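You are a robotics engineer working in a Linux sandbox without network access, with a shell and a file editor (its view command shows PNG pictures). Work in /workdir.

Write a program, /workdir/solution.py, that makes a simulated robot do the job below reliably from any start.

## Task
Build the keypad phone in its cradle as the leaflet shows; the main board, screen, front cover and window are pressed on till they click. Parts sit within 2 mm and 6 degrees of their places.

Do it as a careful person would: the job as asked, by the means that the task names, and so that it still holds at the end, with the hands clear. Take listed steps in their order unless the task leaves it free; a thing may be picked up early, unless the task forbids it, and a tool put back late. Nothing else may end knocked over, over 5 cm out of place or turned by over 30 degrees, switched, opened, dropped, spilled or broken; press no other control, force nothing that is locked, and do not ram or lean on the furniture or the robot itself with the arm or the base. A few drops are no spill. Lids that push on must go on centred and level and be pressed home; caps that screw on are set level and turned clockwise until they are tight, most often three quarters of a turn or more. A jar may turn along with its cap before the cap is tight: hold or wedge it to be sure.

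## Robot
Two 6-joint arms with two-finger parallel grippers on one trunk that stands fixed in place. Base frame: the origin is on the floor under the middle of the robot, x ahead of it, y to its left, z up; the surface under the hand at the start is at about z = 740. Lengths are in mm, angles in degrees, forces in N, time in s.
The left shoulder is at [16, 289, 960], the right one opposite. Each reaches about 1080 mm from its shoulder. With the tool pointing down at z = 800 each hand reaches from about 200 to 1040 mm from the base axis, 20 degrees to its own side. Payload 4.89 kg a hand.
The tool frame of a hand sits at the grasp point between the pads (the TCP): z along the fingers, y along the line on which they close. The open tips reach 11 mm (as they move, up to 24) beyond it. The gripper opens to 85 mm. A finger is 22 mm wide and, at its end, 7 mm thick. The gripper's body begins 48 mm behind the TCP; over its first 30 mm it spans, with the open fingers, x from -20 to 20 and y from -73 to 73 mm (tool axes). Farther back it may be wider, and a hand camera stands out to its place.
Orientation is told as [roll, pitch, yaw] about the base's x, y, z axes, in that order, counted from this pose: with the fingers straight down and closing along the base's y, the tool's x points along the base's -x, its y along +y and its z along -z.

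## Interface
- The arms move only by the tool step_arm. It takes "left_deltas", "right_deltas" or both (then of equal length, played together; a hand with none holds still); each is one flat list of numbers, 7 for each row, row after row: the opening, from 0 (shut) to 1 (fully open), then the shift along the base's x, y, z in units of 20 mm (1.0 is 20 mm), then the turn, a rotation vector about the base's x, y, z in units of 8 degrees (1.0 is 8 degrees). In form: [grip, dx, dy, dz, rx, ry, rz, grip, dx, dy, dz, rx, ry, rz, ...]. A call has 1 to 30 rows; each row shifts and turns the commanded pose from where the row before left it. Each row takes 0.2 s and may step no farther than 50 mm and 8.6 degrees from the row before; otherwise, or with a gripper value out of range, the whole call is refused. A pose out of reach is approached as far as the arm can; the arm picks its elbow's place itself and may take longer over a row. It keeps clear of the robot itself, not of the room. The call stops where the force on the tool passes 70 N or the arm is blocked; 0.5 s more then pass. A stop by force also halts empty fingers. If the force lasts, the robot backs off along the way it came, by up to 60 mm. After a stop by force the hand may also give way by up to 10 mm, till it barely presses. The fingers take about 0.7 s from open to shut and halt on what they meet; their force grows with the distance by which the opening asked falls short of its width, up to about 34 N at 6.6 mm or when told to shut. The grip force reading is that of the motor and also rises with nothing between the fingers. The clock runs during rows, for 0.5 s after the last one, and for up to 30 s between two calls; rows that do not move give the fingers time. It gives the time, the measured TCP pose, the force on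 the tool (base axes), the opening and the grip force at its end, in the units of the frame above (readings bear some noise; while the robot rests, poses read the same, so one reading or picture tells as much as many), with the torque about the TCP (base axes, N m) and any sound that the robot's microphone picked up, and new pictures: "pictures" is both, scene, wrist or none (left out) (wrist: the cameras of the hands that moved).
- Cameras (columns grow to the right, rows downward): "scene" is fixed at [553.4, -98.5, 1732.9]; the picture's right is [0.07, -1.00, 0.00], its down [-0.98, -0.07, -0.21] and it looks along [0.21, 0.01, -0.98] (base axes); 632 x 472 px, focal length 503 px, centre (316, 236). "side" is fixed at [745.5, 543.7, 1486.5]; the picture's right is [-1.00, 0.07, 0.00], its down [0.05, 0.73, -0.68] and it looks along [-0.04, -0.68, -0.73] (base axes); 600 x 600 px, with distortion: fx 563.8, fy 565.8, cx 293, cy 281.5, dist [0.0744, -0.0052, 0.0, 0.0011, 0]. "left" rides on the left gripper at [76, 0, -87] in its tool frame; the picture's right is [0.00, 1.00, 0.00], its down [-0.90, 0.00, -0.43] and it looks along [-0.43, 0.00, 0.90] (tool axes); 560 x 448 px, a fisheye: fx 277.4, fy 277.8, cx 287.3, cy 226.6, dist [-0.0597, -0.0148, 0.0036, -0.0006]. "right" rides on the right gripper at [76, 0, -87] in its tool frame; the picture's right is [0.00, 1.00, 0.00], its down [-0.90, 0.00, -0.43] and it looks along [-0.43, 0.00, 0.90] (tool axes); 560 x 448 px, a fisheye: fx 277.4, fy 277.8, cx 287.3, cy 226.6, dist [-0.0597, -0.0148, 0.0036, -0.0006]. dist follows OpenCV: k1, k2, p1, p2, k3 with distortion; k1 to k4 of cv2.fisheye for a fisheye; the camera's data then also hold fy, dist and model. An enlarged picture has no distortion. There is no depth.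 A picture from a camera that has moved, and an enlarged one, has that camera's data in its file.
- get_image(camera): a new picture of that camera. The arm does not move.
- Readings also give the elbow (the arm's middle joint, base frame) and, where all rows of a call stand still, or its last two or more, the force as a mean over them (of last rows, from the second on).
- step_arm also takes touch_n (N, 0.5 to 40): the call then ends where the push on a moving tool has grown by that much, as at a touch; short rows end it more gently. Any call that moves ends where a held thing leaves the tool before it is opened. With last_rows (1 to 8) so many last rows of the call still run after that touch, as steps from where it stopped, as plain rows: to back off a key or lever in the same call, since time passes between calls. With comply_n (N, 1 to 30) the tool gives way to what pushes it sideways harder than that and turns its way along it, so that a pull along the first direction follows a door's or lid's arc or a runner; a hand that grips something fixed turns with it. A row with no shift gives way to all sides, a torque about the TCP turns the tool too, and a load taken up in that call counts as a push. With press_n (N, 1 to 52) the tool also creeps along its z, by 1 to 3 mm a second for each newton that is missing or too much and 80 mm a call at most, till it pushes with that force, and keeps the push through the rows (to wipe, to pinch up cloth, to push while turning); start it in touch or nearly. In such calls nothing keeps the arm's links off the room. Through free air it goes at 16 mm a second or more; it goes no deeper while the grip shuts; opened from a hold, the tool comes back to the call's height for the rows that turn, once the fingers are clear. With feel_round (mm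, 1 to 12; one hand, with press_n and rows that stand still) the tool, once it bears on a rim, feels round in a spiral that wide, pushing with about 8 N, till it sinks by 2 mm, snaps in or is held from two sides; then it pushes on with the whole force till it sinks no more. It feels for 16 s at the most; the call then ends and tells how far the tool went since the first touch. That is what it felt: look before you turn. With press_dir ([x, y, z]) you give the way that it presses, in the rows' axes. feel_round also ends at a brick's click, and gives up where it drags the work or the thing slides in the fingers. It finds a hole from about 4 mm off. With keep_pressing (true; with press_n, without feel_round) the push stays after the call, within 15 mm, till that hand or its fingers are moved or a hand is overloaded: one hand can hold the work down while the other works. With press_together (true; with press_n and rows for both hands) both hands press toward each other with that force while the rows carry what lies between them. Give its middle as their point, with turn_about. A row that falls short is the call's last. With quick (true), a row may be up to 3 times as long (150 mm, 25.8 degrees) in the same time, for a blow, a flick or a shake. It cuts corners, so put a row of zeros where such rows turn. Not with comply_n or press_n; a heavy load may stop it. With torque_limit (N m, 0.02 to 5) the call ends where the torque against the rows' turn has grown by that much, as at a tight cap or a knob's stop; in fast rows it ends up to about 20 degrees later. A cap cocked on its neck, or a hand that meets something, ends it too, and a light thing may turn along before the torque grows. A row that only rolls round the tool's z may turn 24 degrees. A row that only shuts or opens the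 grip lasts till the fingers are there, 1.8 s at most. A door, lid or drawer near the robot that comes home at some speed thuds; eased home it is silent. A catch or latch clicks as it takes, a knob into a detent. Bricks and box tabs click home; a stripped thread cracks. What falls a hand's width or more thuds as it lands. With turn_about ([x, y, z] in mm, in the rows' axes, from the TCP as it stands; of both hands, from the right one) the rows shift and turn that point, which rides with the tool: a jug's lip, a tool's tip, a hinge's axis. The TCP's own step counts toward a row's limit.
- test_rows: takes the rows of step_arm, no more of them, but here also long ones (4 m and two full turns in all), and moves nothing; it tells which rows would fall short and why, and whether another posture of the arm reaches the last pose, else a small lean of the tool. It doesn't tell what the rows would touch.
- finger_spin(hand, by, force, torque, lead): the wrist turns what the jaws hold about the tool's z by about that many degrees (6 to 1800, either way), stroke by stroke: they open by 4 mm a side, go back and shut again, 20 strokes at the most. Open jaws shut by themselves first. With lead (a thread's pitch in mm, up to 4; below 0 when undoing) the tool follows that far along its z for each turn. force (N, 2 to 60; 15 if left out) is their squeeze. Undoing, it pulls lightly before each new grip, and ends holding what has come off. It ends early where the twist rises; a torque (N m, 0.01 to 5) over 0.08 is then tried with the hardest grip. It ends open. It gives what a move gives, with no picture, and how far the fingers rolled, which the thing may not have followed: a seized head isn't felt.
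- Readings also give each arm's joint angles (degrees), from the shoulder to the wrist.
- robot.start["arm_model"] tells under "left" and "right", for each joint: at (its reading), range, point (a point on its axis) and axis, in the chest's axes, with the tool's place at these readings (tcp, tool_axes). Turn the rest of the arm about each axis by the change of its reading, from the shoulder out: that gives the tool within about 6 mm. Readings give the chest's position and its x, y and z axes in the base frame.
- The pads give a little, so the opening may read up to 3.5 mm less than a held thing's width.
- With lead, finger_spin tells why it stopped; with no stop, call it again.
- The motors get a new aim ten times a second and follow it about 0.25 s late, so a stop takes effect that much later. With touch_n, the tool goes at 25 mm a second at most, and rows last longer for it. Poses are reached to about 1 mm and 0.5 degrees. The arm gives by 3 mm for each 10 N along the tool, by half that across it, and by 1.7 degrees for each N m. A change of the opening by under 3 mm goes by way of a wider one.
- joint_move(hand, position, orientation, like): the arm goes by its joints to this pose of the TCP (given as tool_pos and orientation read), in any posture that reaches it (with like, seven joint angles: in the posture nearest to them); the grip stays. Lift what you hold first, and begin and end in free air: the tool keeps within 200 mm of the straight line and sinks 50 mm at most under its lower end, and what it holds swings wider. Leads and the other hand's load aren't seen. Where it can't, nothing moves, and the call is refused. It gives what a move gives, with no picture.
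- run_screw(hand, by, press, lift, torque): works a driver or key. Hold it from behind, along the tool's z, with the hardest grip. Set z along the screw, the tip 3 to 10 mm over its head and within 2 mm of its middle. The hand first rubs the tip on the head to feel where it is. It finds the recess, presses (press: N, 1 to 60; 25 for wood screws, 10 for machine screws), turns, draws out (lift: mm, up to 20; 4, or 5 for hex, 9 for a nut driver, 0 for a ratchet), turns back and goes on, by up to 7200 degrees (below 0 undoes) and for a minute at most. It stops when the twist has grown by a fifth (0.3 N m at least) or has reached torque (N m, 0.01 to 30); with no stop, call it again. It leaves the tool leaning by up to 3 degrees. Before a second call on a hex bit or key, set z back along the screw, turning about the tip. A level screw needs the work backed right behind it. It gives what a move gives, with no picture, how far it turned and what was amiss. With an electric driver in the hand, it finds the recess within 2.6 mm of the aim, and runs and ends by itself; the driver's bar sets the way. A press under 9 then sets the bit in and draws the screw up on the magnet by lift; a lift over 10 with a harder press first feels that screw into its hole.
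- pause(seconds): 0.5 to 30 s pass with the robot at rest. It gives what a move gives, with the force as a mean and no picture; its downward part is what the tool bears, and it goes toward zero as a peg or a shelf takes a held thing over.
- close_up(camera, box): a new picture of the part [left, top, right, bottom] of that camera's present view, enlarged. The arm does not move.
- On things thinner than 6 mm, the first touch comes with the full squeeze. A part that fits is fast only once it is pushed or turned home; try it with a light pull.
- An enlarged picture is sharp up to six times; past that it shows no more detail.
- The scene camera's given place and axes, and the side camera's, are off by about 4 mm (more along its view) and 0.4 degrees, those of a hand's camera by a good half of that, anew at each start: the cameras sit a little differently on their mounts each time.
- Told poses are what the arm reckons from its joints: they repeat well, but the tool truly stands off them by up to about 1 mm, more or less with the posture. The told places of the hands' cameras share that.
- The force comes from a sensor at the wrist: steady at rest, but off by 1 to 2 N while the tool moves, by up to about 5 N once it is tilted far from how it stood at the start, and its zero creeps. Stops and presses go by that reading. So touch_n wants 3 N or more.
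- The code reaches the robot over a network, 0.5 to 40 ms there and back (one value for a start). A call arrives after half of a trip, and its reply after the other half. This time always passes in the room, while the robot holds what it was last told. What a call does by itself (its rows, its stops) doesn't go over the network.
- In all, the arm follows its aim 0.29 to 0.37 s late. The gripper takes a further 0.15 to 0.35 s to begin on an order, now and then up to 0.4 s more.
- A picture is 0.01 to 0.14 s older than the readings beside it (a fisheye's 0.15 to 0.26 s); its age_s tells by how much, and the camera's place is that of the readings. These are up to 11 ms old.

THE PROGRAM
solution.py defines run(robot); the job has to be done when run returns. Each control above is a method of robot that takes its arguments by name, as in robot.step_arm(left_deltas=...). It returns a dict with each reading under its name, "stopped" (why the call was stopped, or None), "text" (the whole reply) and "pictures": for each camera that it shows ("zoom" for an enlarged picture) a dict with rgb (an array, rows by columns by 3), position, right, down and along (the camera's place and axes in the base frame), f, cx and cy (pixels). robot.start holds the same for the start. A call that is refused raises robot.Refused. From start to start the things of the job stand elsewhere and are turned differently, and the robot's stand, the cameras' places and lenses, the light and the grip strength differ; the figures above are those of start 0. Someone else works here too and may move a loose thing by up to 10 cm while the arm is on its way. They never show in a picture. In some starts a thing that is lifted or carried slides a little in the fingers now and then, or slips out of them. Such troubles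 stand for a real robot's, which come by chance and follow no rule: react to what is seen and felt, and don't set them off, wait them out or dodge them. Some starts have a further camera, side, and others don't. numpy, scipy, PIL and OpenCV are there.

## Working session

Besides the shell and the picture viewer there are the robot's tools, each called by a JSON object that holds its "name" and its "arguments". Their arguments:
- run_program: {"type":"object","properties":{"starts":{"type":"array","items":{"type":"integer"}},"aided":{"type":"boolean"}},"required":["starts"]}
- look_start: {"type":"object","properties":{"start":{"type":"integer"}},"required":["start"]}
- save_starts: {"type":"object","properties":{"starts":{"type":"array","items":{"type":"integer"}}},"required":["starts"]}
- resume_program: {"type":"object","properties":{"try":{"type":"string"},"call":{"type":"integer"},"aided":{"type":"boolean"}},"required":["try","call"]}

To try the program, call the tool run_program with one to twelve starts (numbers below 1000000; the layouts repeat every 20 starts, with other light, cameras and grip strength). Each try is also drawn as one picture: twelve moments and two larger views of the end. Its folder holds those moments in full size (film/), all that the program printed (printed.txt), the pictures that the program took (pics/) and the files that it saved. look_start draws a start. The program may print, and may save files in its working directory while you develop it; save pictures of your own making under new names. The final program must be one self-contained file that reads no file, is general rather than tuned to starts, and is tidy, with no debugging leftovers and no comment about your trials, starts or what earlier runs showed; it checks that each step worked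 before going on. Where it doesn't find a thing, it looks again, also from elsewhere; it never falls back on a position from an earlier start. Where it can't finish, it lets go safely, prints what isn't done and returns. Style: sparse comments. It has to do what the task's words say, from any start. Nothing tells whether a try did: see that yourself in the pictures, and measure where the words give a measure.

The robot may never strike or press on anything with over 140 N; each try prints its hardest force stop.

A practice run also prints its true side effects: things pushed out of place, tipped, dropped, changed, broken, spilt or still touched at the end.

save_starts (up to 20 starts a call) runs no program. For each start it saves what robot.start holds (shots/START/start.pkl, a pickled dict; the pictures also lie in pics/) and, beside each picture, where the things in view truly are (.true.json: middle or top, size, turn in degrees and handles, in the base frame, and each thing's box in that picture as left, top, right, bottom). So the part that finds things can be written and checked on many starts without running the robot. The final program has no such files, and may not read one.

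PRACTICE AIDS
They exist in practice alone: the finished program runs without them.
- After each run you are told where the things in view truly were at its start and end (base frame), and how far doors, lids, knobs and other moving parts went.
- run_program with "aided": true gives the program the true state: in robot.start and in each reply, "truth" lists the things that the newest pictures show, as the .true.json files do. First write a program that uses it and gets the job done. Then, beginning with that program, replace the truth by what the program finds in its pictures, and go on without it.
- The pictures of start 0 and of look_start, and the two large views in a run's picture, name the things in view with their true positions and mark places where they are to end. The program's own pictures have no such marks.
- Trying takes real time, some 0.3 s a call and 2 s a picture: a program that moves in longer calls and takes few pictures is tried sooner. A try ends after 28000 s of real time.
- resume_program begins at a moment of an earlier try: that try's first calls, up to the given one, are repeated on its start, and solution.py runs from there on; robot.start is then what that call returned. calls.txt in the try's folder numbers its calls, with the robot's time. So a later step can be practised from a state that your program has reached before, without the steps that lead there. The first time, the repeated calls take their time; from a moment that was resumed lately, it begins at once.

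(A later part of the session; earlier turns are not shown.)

```bash
cd /workdir && ls runs/063_start87/ && ls runs/063_start87/pics | wc -l && cat runs/063_start87/printed.txt | head -20 && grep -c -i "click" runs/063_start*/calls.txt; head -c 600 runs/063_start87/calls.txt; cat show.py
```

```text
calls.txt
film
film.png
pics
printed.txt
solution.py
274
Trouble: stopped in row 11 (left hand): the held thing left the tool.
Trouble: stopped in row 11 (right hand): the held thing left the tool.
Trouble: the fingers met something by the main board.
Trouble: stopped in row 4 (right hand): the held thing left the tool.
Trouble: stopped in row 5 (right hand): the held thing left the tool.
The phone is built.
runs/063_start82/calls.txt:0
runs/063_start83/calls.txt:0
runs/063_start84/calls.txt:0
runs/063_start85/calls.txt:0
runs/063_start86/calls.txt:0
runs/063_start87/calls.txt:0
runs/063_start88/calls.txt:0
runs/063_start89/calls.txt:0
runs/063_start90/calls.txt:0
runs/063_start91/calls.txt:0
runs/063_start92/calls.txt:0
runs/063_start93/calls.txt:0
1 2.3 s step_arm
2 4.5 s step_arm
3 4.5 s close_up
4 7.0 s step_arm
5 7.0 s close_up
6 9.8 s step_arm
7 9.8 s close_up
8 12.2 s step_arm
9 12.3 s close_up
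10 15.9 s step_arm
11 19.1 s step_arm
12 19.1 s close_up
13 21.5 s step_arm
14 21.5 s close_up
15 24.4 s step_arm
16 24.4 s close_up
17 26.8 s step_arm
18 26.8 s close_up
19 59.2 s step_arm
20 59.2 s close_up
21 69.0 s step_arm
22 69.1 s close_up
23 72.0 s step_arm
24 77.2 s step_arm
25 77.2 s close_up
26 78.7 s step_arm
27 78.7 s close_up
28 84.6 s step_arm
29 84.6 s close_up
30 86.1 s step_arm
31 86.1 s close_up
32 89.7 s step_arm
33 89.7 """show.py run i j k ...: montage of kept pictures"""
from off import *
import glob
S=shots(sys.argv[1]); I=[int(a) for a in sys.argv[2:]]
mont([S[i]['rgb'][:,:,::-1] for i in I],min(3,len(I)) if len(I)<7 else 4,'v/a.png',.9 if len(I)<7 else .7,[f"{i} {S[i]['tag']}" for i in I])
```

View /workdir/runs/063_start87/film.png

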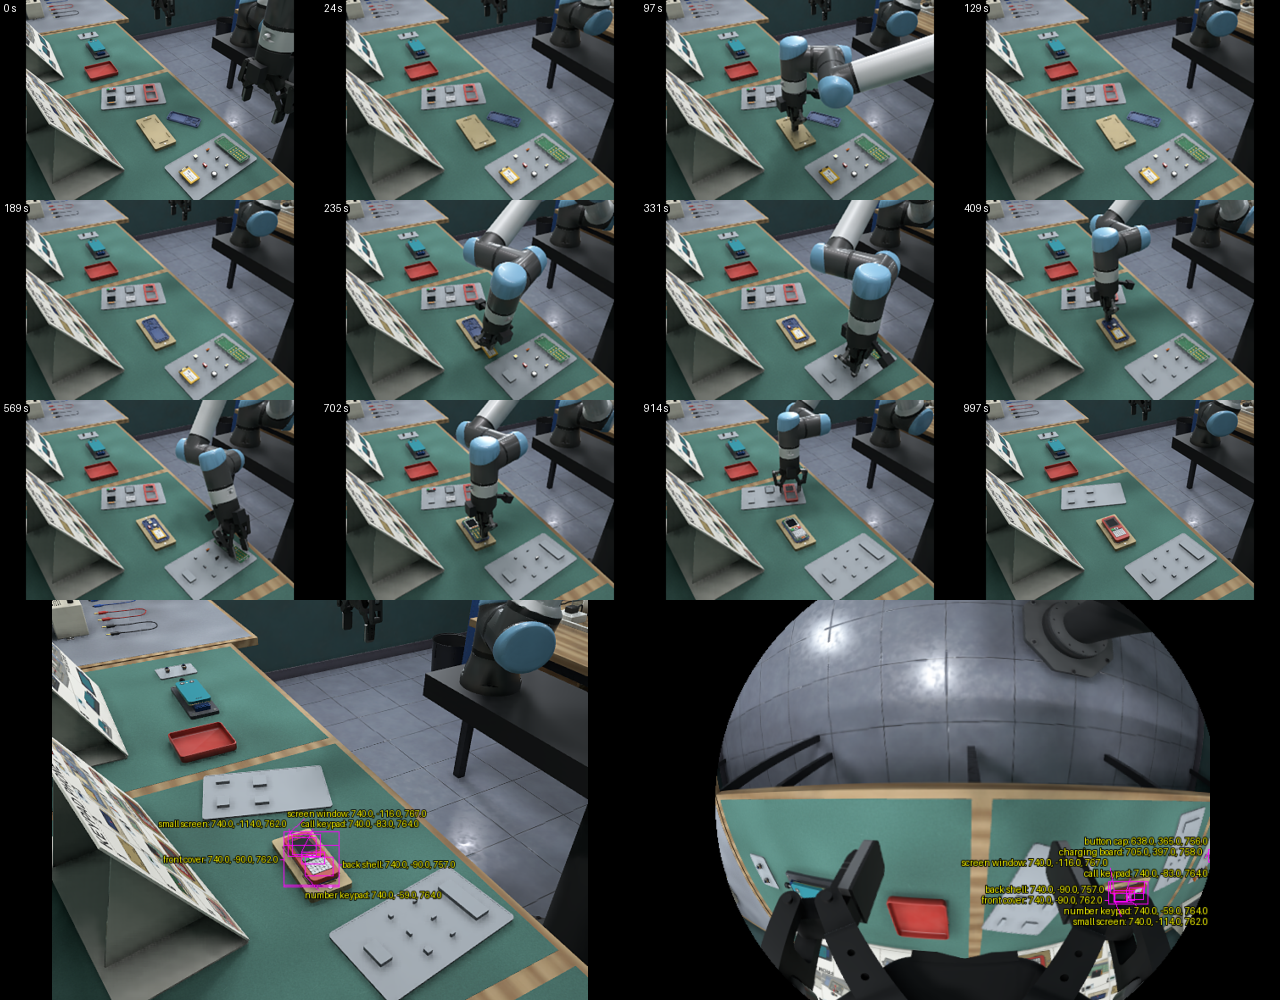

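```bash
cd /workdir && ls runs/063_start87/pics | tail -70 | tr '\n' ' '; python3 - <<'E'
import cv2,glob,numpy as np
fs=sorted(glob.glob('runs/063_start87/pics/*.png'))
print(len(fs))
sel=fs[-40:]
ims=[]
for f in sel:
    im=cv2.imread(f); im=cv2.resize(im,(200,160)); cv2.putText(im,f.split('/')[-1][:8],(3,12),0,.4,(0,255,255),1); ims.append(im)
rows=[np.hstack(ims[i:i+8]) for i in range(0,40,8)]
cv2.imwrite('v/a.png',np.vstack(rows))
E
```

```text
423_zoom.json 423_zoom.png 425_zoom.json 425_zoom.png 431_zoom.json 431_zoom.png 435_zoom.json 435_zoom.png 436_zoom.json 436_zoom.png 438_zoom.json 438_zoom.png 444_zoom.json 444_zoom.png 449_zoom.json 449_zoom.png 456_zoom.json 456_zoom.png 460_zoom.json 460_zoom.png 461_zoom.json 461_zoom.png 463_zoom.json 463_zoom.png 469_zoom.json 469_zoom.png 474_zoom.json 474_zoom.png 480_zoom.json 480_zoom.png 484_zoom.json 484_zoom.png 485_zoom.json 485_zoom.png 488_zoom.json 488_zoom.png 490_zoom.json 490_zoom.png 496_zoom.json 496_zoom.png 501_zoom.json 501_zoom.png 507_zoom.json 507_zoom.png 512_zoom.json 512_zoom.png 514_zoom.json 514_zoom.png 524_zoom.json 524_zoom.png 528_zoom.json 528_zoom.png 529_zoom.json 529_zoom.png 531_zoom.json 531_zoom.png 536_zoom.json 536_zoom.png 542_zoom.json 542_zoom.png 549_zoom.json 549_zoom.png 553_zoom.json 553_zoom.png 554_zoom.json 554_zoom.png 557_zoom.json 557_zoom.png 562_zoom.json 562_zoom.png 137
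```

View /workdir/v/a.png

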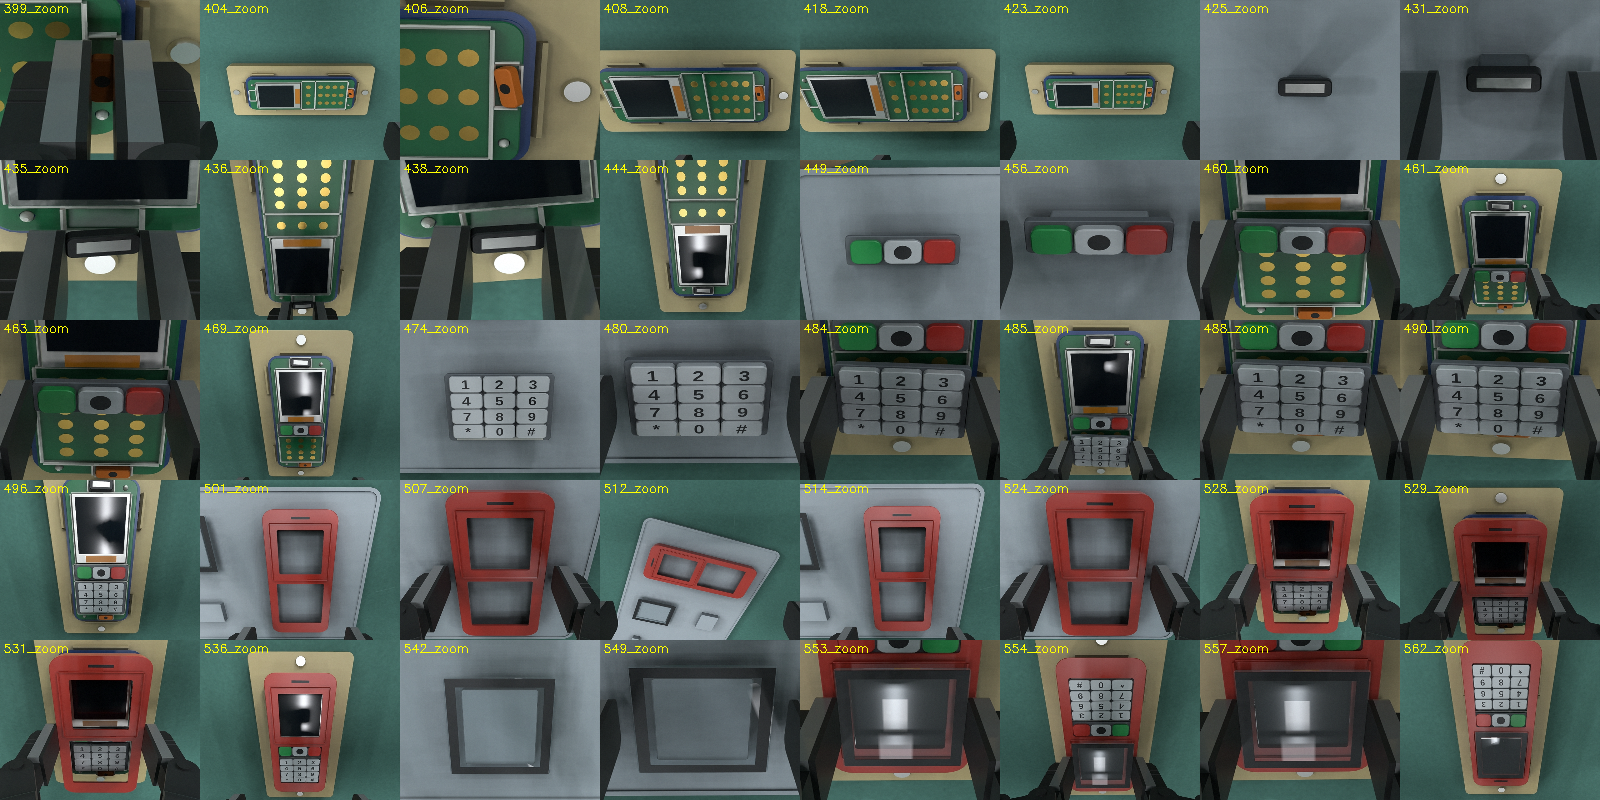

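```bash
cd /workdir && python3 - <<'E'
import cv2,numpy as np
p='runs/063_start87/pics/'
a=cv2.imread(p+'406_zoom.png');b=cv2.imread(p+'418_zoom.png');c=cv2.imread(p+'496_zoom.png')
def crop(im,x0,y0,x1,y1):
    h,w=im.shape[:2]; return cv2.resize(im[int(y0*h):int(y1*h),int(x0*w):int(x1*w)],(420,420),interpolation=cv2.INTER_CUBIC)
cv2.imwrite('v/a.png',np.hstack([crop(a,.35,.3,.75,.8),crop(b,.68,.45,.92,.75),crop(c,.38,.72,.66,1)]))
E
sed -n 1,420p solution.py
```

```text
"""Builds the keypad phone in its cradle, guided by the hand cameras and by touch."""
from contextlib import suppress
from dataclasses import dataclass
from functools import partial
from itertools import product
from operator import itemgetter
from typing import NamedTuple

import cv2
import numpy as np
from scipy.spatial.transform import Rotation

TABLE = 740.0
CAMERA = np.array([-76.0, 0.0, 87.0])  # in the hand frame: z up, y along the closing line

first = itemgetter(0)


# ---------------------------------------------------------------- geometry

def frame(x=0.0, y=0.0, z=0.0, yaw=0.0, pitch=0.0, roll=0.0):
    pose = np.eye(4)
    pose[:3, :3] = Rotation.from_euler('xyz', [roll, pitch, yaw], degrees=True).as_matrix()
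    pose[:3, 3] = x, y, z
    return pose


def apply(pose, points):
    return np.asarray(points, float) @ pose[:3, :3].T + pose[:3, 3]


def between(a, b):
    return np.linalg.inv(a) @ b


def inside(pose, size, points):
    """Whether the points lie over or under a rectangle at this pose."""
    return (2 * np.abs(apply(np.linalg.inv(pose), points)[..., :2]) < size).all(-1)


def yaw_of(pose):
    return np.degrees(np.arctan2(pose[1, 0], pose[0, 0]))


def tilt_of(pose):
    return np.degrees(np.arccos(min(1.0, pose[2, 2])))


def level(pose):
    return frame(*pose[:3, 3], yaw_of(pose))


def raised(pose, height):
    return frame(z=height) @ pose


def wrap(angle, period=360.0):
    return (angle + period / 2) % period - period / 2


def heading(pose, yaw, period):
    """Of the turns of a pose by whole periods, the one nearest to this yaw."""
    turn = yaw_of(pose) - yaw
    return pose @ frame(yaw=wrap(turn, period) - turn)


def tip_length(width):
    """How far the fingertips reach below the TCP at this opening."""
    return np.sqrt(57.2 ** 2 - (width / 2 - 5.5) ** 2) - 32.95


# An edge point is x, y, z, its outward normal, facing and contrast. Facing 1 counts only where
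# the normal points to the camera, -1 where it points away. Contrast 1 is brighter inside.

def rect(x, y, z, length, width, radius=0.0, facing=0, contrast=0, sides='xXyY', step=None):
    step = step or np.clip(np.sqrt(length * width) / 9, 1.0, 4.0)
    points = []
    for side in sides:
        nx, ny = {'x': (-1, 0), 'X': (1, 0), 'y': (0, -1), 'Y': (0, 1)}[side]
        half = (width if nx else length) / 2 - max(radius, 0.4)
        count = max(1, round(2 * half / step))
        for t in ((np.arange(count) + 0.5) / count * 2 - 1) * half:
            points.append([nx * length / 2 + abs(ny) * t, ny * width / 2 + abs(nx) * t, nx, ny])
    count = int(radius * 1.6 / step) if len(sides) == 4 else 0
    for angle in (np.arange(4 * count) + 0.5) * np.pi / 2 / max(count, 1):
        c, s = np.cos(angle), np.sin(angle)
        points.append([np.sign(c) * (length / 2 - radius) + radius * c,
                       np.sign(s) * (width / 2 - radius) + radius * s, c, s])
    return np.array([[x + u, y + v, z, nx, ny, facing, contrast] for u, v, nx, ny in points])


def disc(x, y, z, radius, count, facing=0, contrast=0):
    angles = np.arange(count) * 2 * np.pi / count
    return np.array([[x + radius * c, y + radius * s, z, c, s, facing, contrast]
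                     for c, s in zip(np.cos(angles), np.sin(angles))])


def slab(x, y, z, length, width):
    """Points all over a level rectangle."""
    xs, ys = (np.linspace(-side / 2, side / 2, int(side / 2) + 2) for side in (length, width))
    return np.array([(x + u, y + v, z) for u in xs for v in ys])


def block(length, width, height, radius):
    return [rect(0, 0, height, length, width, radius), rect(0, 0, 0, length, width, radius, facing=1)]


# ---------------------------------------------------------------- the parts

THIRDS = (-1, 0, 1)


@dataclass(eq=False)
class Part:
    """Measures are in the part's frame: x to the phone's top end, z up from its underside.

    A part and its tumbled forms count as the same key.
    """
    name: str
    size: tuple
    outline: list         # edges that show from afar
    detail: list          # edges that show from close by
    colours: list         # x, y, z and colour of patches that tell it from other things
    host: object = None   # the part that it sits on, at seat
    seat: tuple = (0, 0, 0)
    grip: tuple = (0, 0)  # width between the fingers, height of their tips
    rim: float = None     # the thickness of its edge, where that is less than its height
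    turn: float = 0       # 0: the fingers close along y, 90: along x
    shift: float = 0      # along x, from its middle to that of the fingers
    hover: float = 8      # height over the seat at which it is lined up
    drop: float = 0.5     # height at which it is let go, before the fingers meet a rim
    period: float = 360   # it looks the same after this turn
    feel: tuple = None    # a flat spot at which to feel its height
    press: tuple = None   # where the fingertips press it home
    clicks: bool = False
    relief: list = None   # points on its top, where that is not flat
    body: str = None      # the colour of a block that can tumble; its last outline marks its top

    def __post_init__(self):
        self.place = self.host.place @ frame(*self.seat) if self.host else np.eye(4)  # in the finished phone
        self.mark = self.outline[-1]
        self.edges = np.concatenate(self.outline + self.detail)
        self.outline = np.concatenate(self.outline)
        self.radius = np.hypot(*self.size[:2]) / 2
        self.small = self.radius < 15
        self.round = self.period < 5
        self.turning = 0.02 if self.round else 3.0  # how far a fit may turn it
        self.flat = (2, 2, 0.002, self.turning, 0.01, 0.01)  # the spread of a fit at a known height
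        self.rim = self.rim or self.size[2]
        self.feel = self.feel or (0, 0, self.size[2])
        self.press = self.press or (self.feel[0] + self.shift, *self.feel[1:])
        self.relief = np.concatenate(self.relief or [slab(0, 0, self.size[2], *self.size[:2])])
        x, y, z = self.size
        sizes = [self.size] if self.rim < z else [(x, z, y) if x >= y else (z, y, x), self.size]
        self.tumbled = [self.plain(*size) for size in sizes if self.body]

    def __eq__(self, other):
        return self.name == other.name

    def __hash__(self):
        return hash(self.name)

    def plain(self, x, y, z):
        """The part as it shows on its side or face down."""
        patches = [(x * i / 4, y * j / 4, z, self.body) for i in THIRDS for j in THIRDS]
        foot = self.size[2] - self.rim
        outline = [rect(0, 0, height, x, y, 0.7, facing, sides=sides, step=length / 10)  # ends weigh as much as sides
                   for height, facing in ((z, 0), (foot, 1)) for sides, length in (('xX', y), ('yY', x))]
        if self.round:
            outline = [disc(0, 0, z, x / 2, 36, contrast=-1), disc(0, 0, foot, x / 2, 28, facing=1)]
        return Part(self.name, (x, y, z), outline, [], patches, grip=(min(x, y), max(z - 3.4, -0.3)),
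                    turn=90 * (x < y), period=self.period if x == y else 180)

    def apart(self, a, b):
        """How far its corners lie apart, seen from above, in two poses."""
        off = between(a, b)
        return np.hypot(*off[:2, 3]) + self.radius * np.radians(abs(wrap(yaw_of(off), self.period)))

    def box(self, pose, margin=0.6):
        x, y, z = self.size
        return pose, (-x / 2 - margin, -y / 2 - margin, 0), (x / 2 + margin, y / 2 + margin, z)

    def surround(self, pose, margin):
        return apply(pose, rect(0, 0, self.size[2] / 2, *np.add(self.size[:2], 2 * margin), step=4)[:, :3])

    def covers(self, pose, point, margin=0.0):
        return inside(pose, np.add(self.size[:2], 2 * margin), point)


CRADLE = Part(
    'cradle', (156, 76, 0), [rect(0, 0, 0, 156, 76, 5.2)],
    [disc(x, 0, 1.5, 3.4, 10) for x in (-71.1, 71.1)],
    [(x, y, 0, 'tan') for x in (-66, 0, 66) for y in (-31, 31)], period=180)
SHELL = Part(
    'back shell', (118, 50, 5.7),
    [rect(0, 0, 4.2, 118.4, 50.25, 8.1), disc(38.7, 0, 1.5, 3, 14, contrast=-1), disc(19.1, -8, 3.9, 9.35, 20)],
    [rect(0, 0, 5.7, 111.6, 43.5, 4.8), rect(0, 0, 5.7, 114, 45.8, 6), disc(19.1, -8, 3.9, 10.5, 20),
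     *[disc(19.1 + 4 * i, 4 * j - 8, 1.5, 0.65, 4, contrast=-1) for i in THIRDS for j in THIRDS],
     *[disc(52.1 * i, 15.1 * i, 6.8, 2.35, 10) for i in (-1, 1)]],
    [(-35, 0, 1.5, 'blue'), (-10, 0, 1.5, 'blue'), (38, 13, 1.5, 'blue'), (38, -13, 1.5, 'blue')],
    CRADLE, grip=(50, 1.3), feel=(-12, 0, 1.5),
    relief=[slab(0, 0, 3, 124, 56), slab(0, 0, 4, 118, 50), rect(0, 0, 5.7, 113, 45, 5.5, step=1.5)[:, :3],
            *[slab(51.8 * i, 15 * j, 11 if i != j else 7.1, 3, 3) for i in (-1, 1) for j in (-1, 1)]])
BATTERY = Part(
    'battery', (53, 34, 5),
    [*block(53, 34, 5, 1), rect(23.04, 0, 5, 6, 32.5, contrast=-1, sides='x', step=2)],
    [rect(23.04, 0, 5, 6, 32.5, contrast=-1, sides='XyY', step=1.5)],
    [(0, 14.5, 5, 'yellow'), (0, -14.5, 5, 'yellow'), (23, 11, 5, 'black'), (23, -11, 5, 'black'),
     (23, 0, 5, 'gold')],
    SHELL, (-21.9, 0, 1.5), (34, 1.8), drop=2.7)
MOTOR = Part(
    'vibration motor', (14, 7, 4.76), [*block(14, 7, 4.76, 1.1), rect(0, 0, 4.76, 9.13, 4.16)], [],
    [(5.8, 0, 4.76, 'red'), (-5.8, 0, 4.76, 'red'), (0, 0, 4.76, 'dull')],
    SHELL, (19, 13, 1.5), (7, 2.0), drop=1.6, period=180, body='red')
SPEAKER = Part(
    'loudspeaker', (18.1, 18.1, 4.7),
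    [disc(0, 0, 2.86, 9.05, 28), disc(0, 0, 0, 9.05, 28, facing=1), disc(0, 0, 4.7, 5.65, 24, contrast=1)], [],
    [(7.6, 0, 2.9, 'black'), (-7.6, 0, 2.9, 'black'), (0, 7.6, 2.9, 'black'), (0, -7.6, 2.9, 'black'),
     (0, 0, 4.7, 'dull')],
    SHELL, (19, -8, 1.5), (18.1, -0.3), rim=2.9, drop=4.5, period=1, body='coal')
TORCH = Part(
    'torch lamp', (6.1, 13, 4.7), [*block(6.1, 13, 4.7, 1), disc(0, 0, 4.7, 2.09, 12)], [],
    [(0, 0, 4.7, 'yellow'), (0, 4.5, 4.7, 'grey'), (0, -4.5, 4.7, 'grey')],
    SHELL, (51, 0, 1.5), (6.1, 1.9), turn=90, drop=1.7, period=180, body='grey')
LENS = Part(
    'camera', (11, 11, 5), [*block(11, 11, 5, 0.66), rect(0, 0, 5, 7.15, 7.15)], [],
    [(x, y, 5, 'gold') for x in (-2, 2) for y in (-2, 2)],
    SHELL, (38.7, 0, 1.5), (11, 2.2), shift=-1.7, drop=2.4, period=90, body='dull')
BOARD = Part(
    'main board', (112, 45, 2.9),
    [rect(0, 0, 1.2, 112, 45, 5.7),
     *[disc(x, 12.04 * j, 1.2, 2.52, 6, contrast=1) for x in (-43.14, -35.62, -28.1, -20.58, -7.53) for j in THIRDS]],
    [disc(51.77 * i, -15 * i, 1.2, 1.57, 8) for i in (-1, 1)],
    [(52, 11, 1.2, 'green'), (-31.9, 6, 1.2, 'green'), (-31.9, -6, 1.2, 'green'), (-28.1, 0, 1.2, 'gold')],
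    SHELL, (0, 0, 7.3), (45, -3.2), rim=1.2, drop=2, feel=(18, 0, 1.2), clicks=True)
SCREEN = Part(
    'screen', (46, 36, 3.2),
    [*block(46, 36, 3.2, 0.6), rect(2.49, 0, 3.2, 37.47, 32.36), rect(-20.31, 0, 3.2, 5.29, 22.3, step=2)], [],
    [(-20.3, 6, 3.2, 'orange'), (-20.3, -6, 3.2, 'orange')],
    BOARD, (24.2, 0, 1.2), (36, 0), drop=2, clicks=True)
MIC = Part(
    'microphone', (5.08, 12, 3), [*block(5.08, 12, 3, 1.6), disc(0, 0, 3, 1.54, 12, contrast=-1)], [],
    [(0, 3.8, 3, 'orange'), (0, -3.8, 3, 'orange'), (0, 0, 3, 'black')],
    BOARD, (-52.4, -4, 1.2), (5.08, 0.1), turn=90, drop=1.1, period=180, body='orange')
EARPIECE = Part(
    'earpiece', (5.67, 14.1, 2.75), [*block(5.67, 14.1, 2.75, 1.6), rect(0, 0, 2.75, 2.97, 10.2, contrast=1)], [],
    [(0, 6.1, 2.75, 'black'), (0, -6.1, 2.75, 'black'), (0, 0, 2.75, 'dull')],
    BOARD, (52.3, 0.1, 1.2), (14.1, -0.1), shift=7.3, drop=1.9, period=180, body='coal')
CALL_KEYS = Part(
    'call keypad', (13, 40, 5.56),
    [*block(13, 40, 2.7, 1.6), disc(0, 0, 5.56, 3.03, 14, contrast=-1),
     *[rect(0, 12.6 * j, 5.56, 10.15, 10.93 if j else 13.14, 3, step=1.7) for j in THIRDS]], [],
    [(0, 12.6, 5.56, 'green'), (0, -12.6, 5.56, 'red'), (0, 0, 5.56, 'black')],
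    BOARD, (-7.3, 0, 1.2), (40, -0.4), rim=2.7, shift=-3, drop=2.4, body='dull')
NUMBER_KEYS = Part(
    'number keypad', (31.7, 39.9, 5.45),
    [*block(31.7, 39.9, 2.65, 1.6),
     *[rect(0.62 + 7.33 * (i - 1.5), 12 * j, 5.45, 6.96, 11.62, 1.5, contrast=1, step=3)
       for i in range(4) for j in THIRDS]], [],
    [(x, y, 5.45, 'grey') for x in (-10, 11) for y in (-15.5, 15.5)],
    BOARD, (-31.7, 0, 1.2), (39.9, -0.4), rim=2.7, drop=2.4)
COVER = Part(
    'front cover', (118, 50, 9.2),
    [rect(0, 0, 9.2, 118, 50, 8.1), rect(-24.33, 0, 9.2, 44.6, 37, 1), rect(25.93, 0, 9.2, 37, 31.9, 1),
     rect(53.04, 0, 9.2, 1.7, 12.2, contrast=-1, step=1.5)],
    [rect(0, 0, 0, 118, 50, 8.1, facing=1)],
    [(-53, 10, 9.2, 'red'), (-53, -10, 9.2, 'red'), (53, 14, 9.2, 'red'), (53, -14, 9.2, 'red')],
    SHELL, (0, 0, 4.2), (50, 3.5), hover=13, feel=(-24, 21.7, 9.2), press=(11.5, 0, 9.9), clicks=True)
WINDOW = Part(
    'window', (46, 40, 1.5),
    [rect(0, 0, 0, 46, 40, contrast=-1), rect(0, 0, 0, 38.5, 32.44, contrast=1)], [],
    [(21.1, 0, 1.5, 'black'), (-21.1, 0, 1.5, 'black'), (0, 18.1, 1.5, 'black'), (0, -18.1, 1.5, 'black')],
    COVER, (25.8, 0, 9.2), (40, -2.1), drop=3, period=180, clicks=True)

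ORDER = [SHELL, BATTERY, MOTOR, SPEAKER, TORCH, LENS, BOARD, SCREEN, MIC, EARPIECE, CALL_KEYS, NUMBER_KEYS,
         COVER, WINDOW]
TRAYS = {BATTERY: (0, -88, 140, 250), SCREEN: (28, -85, 150, 250)}  # middle and size, seen from a part on each
TRAY_TOP, STAND_TOP = 3.7, 11  # over the mat; the cradle is as high as the stands


# ---------------------------------------------------------------- vision

LUMA = np.array([0.21, 0.72, 0.07], np.float32)


class View:
    """An enlarged picture of a hand camera, placed by the hand's pose and the camera's mount."""

    def __init__(self, picture, hand, width, mount):
        self.image = cv2.GaussianBlur(picture['rgb'].astype(np.float32), (0, 0), 0.8)
        self.focal = picture['f']
        self.centre = np.array([picture['cx'], picture['cy']])
        self.hand = hand
        u, _, v = np.linalg.svd([picture['right'], picture['down'], picture['along']])
        self.axes_in_hand = u @ v @ hand[:3, :3]
        self.set_mount(mount)
        slope = np.linalg.norm(self.image[::3, 1:] - self.image[::3, :-1], axis=2)
        self.noise = max(0.5, float(np.median(slope)))
        tip, gap = tip_length(width), width / 2
        self.boxes = [(hand, (-22, -75, 44), (22, 75, 90))]
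        for side in (hand, hand @ frame(yaw=180)):
            self.boxes += [(side, (-12, gap - 0.5, -tip - 0.5), (12, gap + 11, 18)),
                           (side, (-20, gap + 2, 10), (20, 75, 44))]

    def set_mount(self, mount):
        self.eye = apply(self.hand, CAMERA + mount[:3])
        self.axes = self.axes_in_hand @ (self.hand @ frame(0, 0, 0, *mount[3:]))[:3, :3].T

    def project(self, points):
        v = (points - self.eye) @ self.axes.T
        return self.centre + self.focal * v[..., :2] / np.maximum(v[..., 2:], 1.0)

    def pixel_size(self, point):
        return np.linalg.norm(point - self.eye) / self.focal

    def sample(self, pixels, image=None):
        pixels = pixels.astype(np.float32)
        return cv2.remap(self.image if image is None else image, pixels[..., 0], pixels[..., 1],
                         cv2.INTER_LINEAR, borderMode=cv2.BORDER_REPLICATE)

    def shows(self, points, boxes=(), margin=3):
        """Which points lie in the picture, with neither the fingers nor these boxes before them."""
        pixels = self.project(points)
        free = ((pixels > margin) & (pixels < np.array(self.image.shape[1::-1]) - margin)).all(1)
        for pose, low, high in (*self.boxes, *boxes):
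            inverse = np.linalg.inv(pose)
            eye = apply(inverse, self.eye)
            ray = apply(inverse, points) - eye + 1e-9
            a, b = (low - eye) / ray, (high - eye) / ray
            enter, leave = np.minimum(a, b).max(1), np.maximum(a, b).min(1)
            free &= (enter > leave) | (enter > 1) | (leave < 0)
        return free


def facing_edges(view, edges, pose):
    points = apply(pose, edges[:, :3])
    normals = edges[:, 3:5] @ pose[:3, :2].T
    sight = view.eye - points
    towards = (normals * sight).sum(1) / np.linalg.norm(sight, axis=1)
    keep = (edges[:, 5] == 0) | (edges[:, 5] * towards > np.where(edges[:, 5] > 0, 0.08, 0.0))
    return edges[keep], points[keep], normals[keep]


def match_edges(view, edges, pose, reach, boxes=()):
    """For each visible model point, the nearest strong edge across it within reach (mm)."""
    edges, points, normals = facing_edges(view, edges, pose)
    size = view.pixel_size(pose[:3, 3])
    span = max(2.0, reach / size)
    keep = view.shows(points, boxes, span + 4)
    if not keep.any():
        return np.zeros((0, 3)), np.zeros((0, 2)), np.zeros((0, 2)), np.zeros(0)
    edges, points, normals = edges[keep], points[keep], normals[keep]
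    pixels = view.project(points)
    along = view.project(points + 0.1 * np.cross(pose[:3, 2], normals)) - pixels
    along /= np.linalg.norm(along, axis=1)[:, None]
    across = np.c_[-along[:, 1], along[:, 0]]
    steps = np.arange(-np.ceil(span) - 1, np.ceil(span) + 1.1, 0.5)
    line = pixels[:, None] + steps[None, :, None] * across[:, None]
    profile = sum(view.sample(line + k * along[:, None]) for k in (-1.5, 0, 1.5)) / 3
    change = profile[:, 2:] - profile[:, :-2]
    slope = np.linalg.norm(change, axis=2)
    slope[edges[:, 6:7] * (change @ LUMA) > 0] = 0
    before, here, after, steps = slope[:, :-2], slope[:, 1:-1], slope[:, 2:], steps[2:-2]
    merit = np.sqrt(here) * np.exp(-1.4 * (steps / span) ** 2)
    merit *= (here > before) & (here >= after) & (here > 1.0 + 1.5 * view.noise)
    at = np.arange(len(points)), merit.argmax(1)
    bend = np.minimum(before[at] - 2 * here[at] + after[at], -1e-6)
    offset = steps[at[1]] + 0.25 * np.clip((before[at] - after[at]) / bend, -1, 1)
    found = merit[at] > 0
    misses = np.where(found, offset * size, np.inf)
    return edges[found, :3], (pixels + offset[:, None] * across)[found], across[found] * size, misses


def edge_errors(view, match, pose):
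    model, pixels, across, _ = match
    return ((view.project(apply(pose, model)) - pixels) * across).sum(1)


def improve(errors, x, sigma, scale):
    """Robust Gauss-Newton steps on errors(x), with a prior about zero of spread sigma."""
    for _ in range(3):
        r = errors(x)
        jacobian = np.stack([(errors(x + 1e-3 * e) - r) / 1e-3 for e in np.eye(len(x))], 1)
        weighted = jacobian.T / (1 + (r / scale) ** 2) / 0.25 ** 2
        x = x - np.linalg.solve(weighted @ jacobian + np.diag(sigma ** -2.0), weighted @ r + x / sigma ** 2)
    return x


def fit(view, edges, guess, sigma, reach=1.5, boxes=()):
    """The pose at which the edges lie on the picture's, and the share of them that do."""
    size = view.pixel_size(guess[:3, 3])
    x, sigma = np.zeros(6), np.array(sigma, float)
    least = max(0.3, 2 * size)
    for r in (*np.geomspace(max(reach, least), least, 4), least):
        match = match_edges(view, edges, guess @ frame(*x), r, boxes)
        x = improve(lambda x: edge_errors(view, match, guess @ frame(*x)), x, sigma, r / 4)
    pose = guess @ frame(*x)
    return pose, agreement(view, edges, pose, boxes)


def agreement(view, edges, pose, boxes=()):
    size = view.pixel_size(pose[:3, 3])
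    misses = match_edges(view, edges, pose, max(0.4, 2 * size), boxes)[3]
    return np.sum(np.abs(misses) < max(0.2, size)) / max(len(misses), 15)


def search(view, edges, middle, radius, yaws, cell, count=4):
    """Level poses within radius of middle (a pose's origin) at which the edges match best."""
    top = middle[2] + np.median(edges[:, 2])
    border = int(np.linalg.norm(edges[:, :2], axis=1).max() / cell + 8 / cell + 2)
    inner = 2 * int(radius / cell) + 1
    axis = (np.arange(inner + 2 * border) - inner // 2 - border) * cell
    grid = np.stack(np.broadcast_arrays(middle[0] + axis[None], middle[1] + axis[:, None], top), -1)
    blur = 0.4 * cell / view.pixel_size(middle)
    flat = view.sample(view.project(grid), cv2.GaussianBlur(view.image, (0, 0), max(blur, 0.3)))
    slopes = cv2.Sobel(flat, -1, 1, 0) / 8 + 1j * cv2.Sobel(flat, -1, 0, 1) / 8
    energy = (np.abs(slopes) ** 2).sum(2) + (3.0 + 2 * view.noise) ** 2
    unsigned = (slopes ** 2).sum(2) / energy
    signed = slopes @ LUMA * np.sqrt(3 / energy)
    signed *= np.abs(unsigned) / (np.abs(signed) + 0.1)
```

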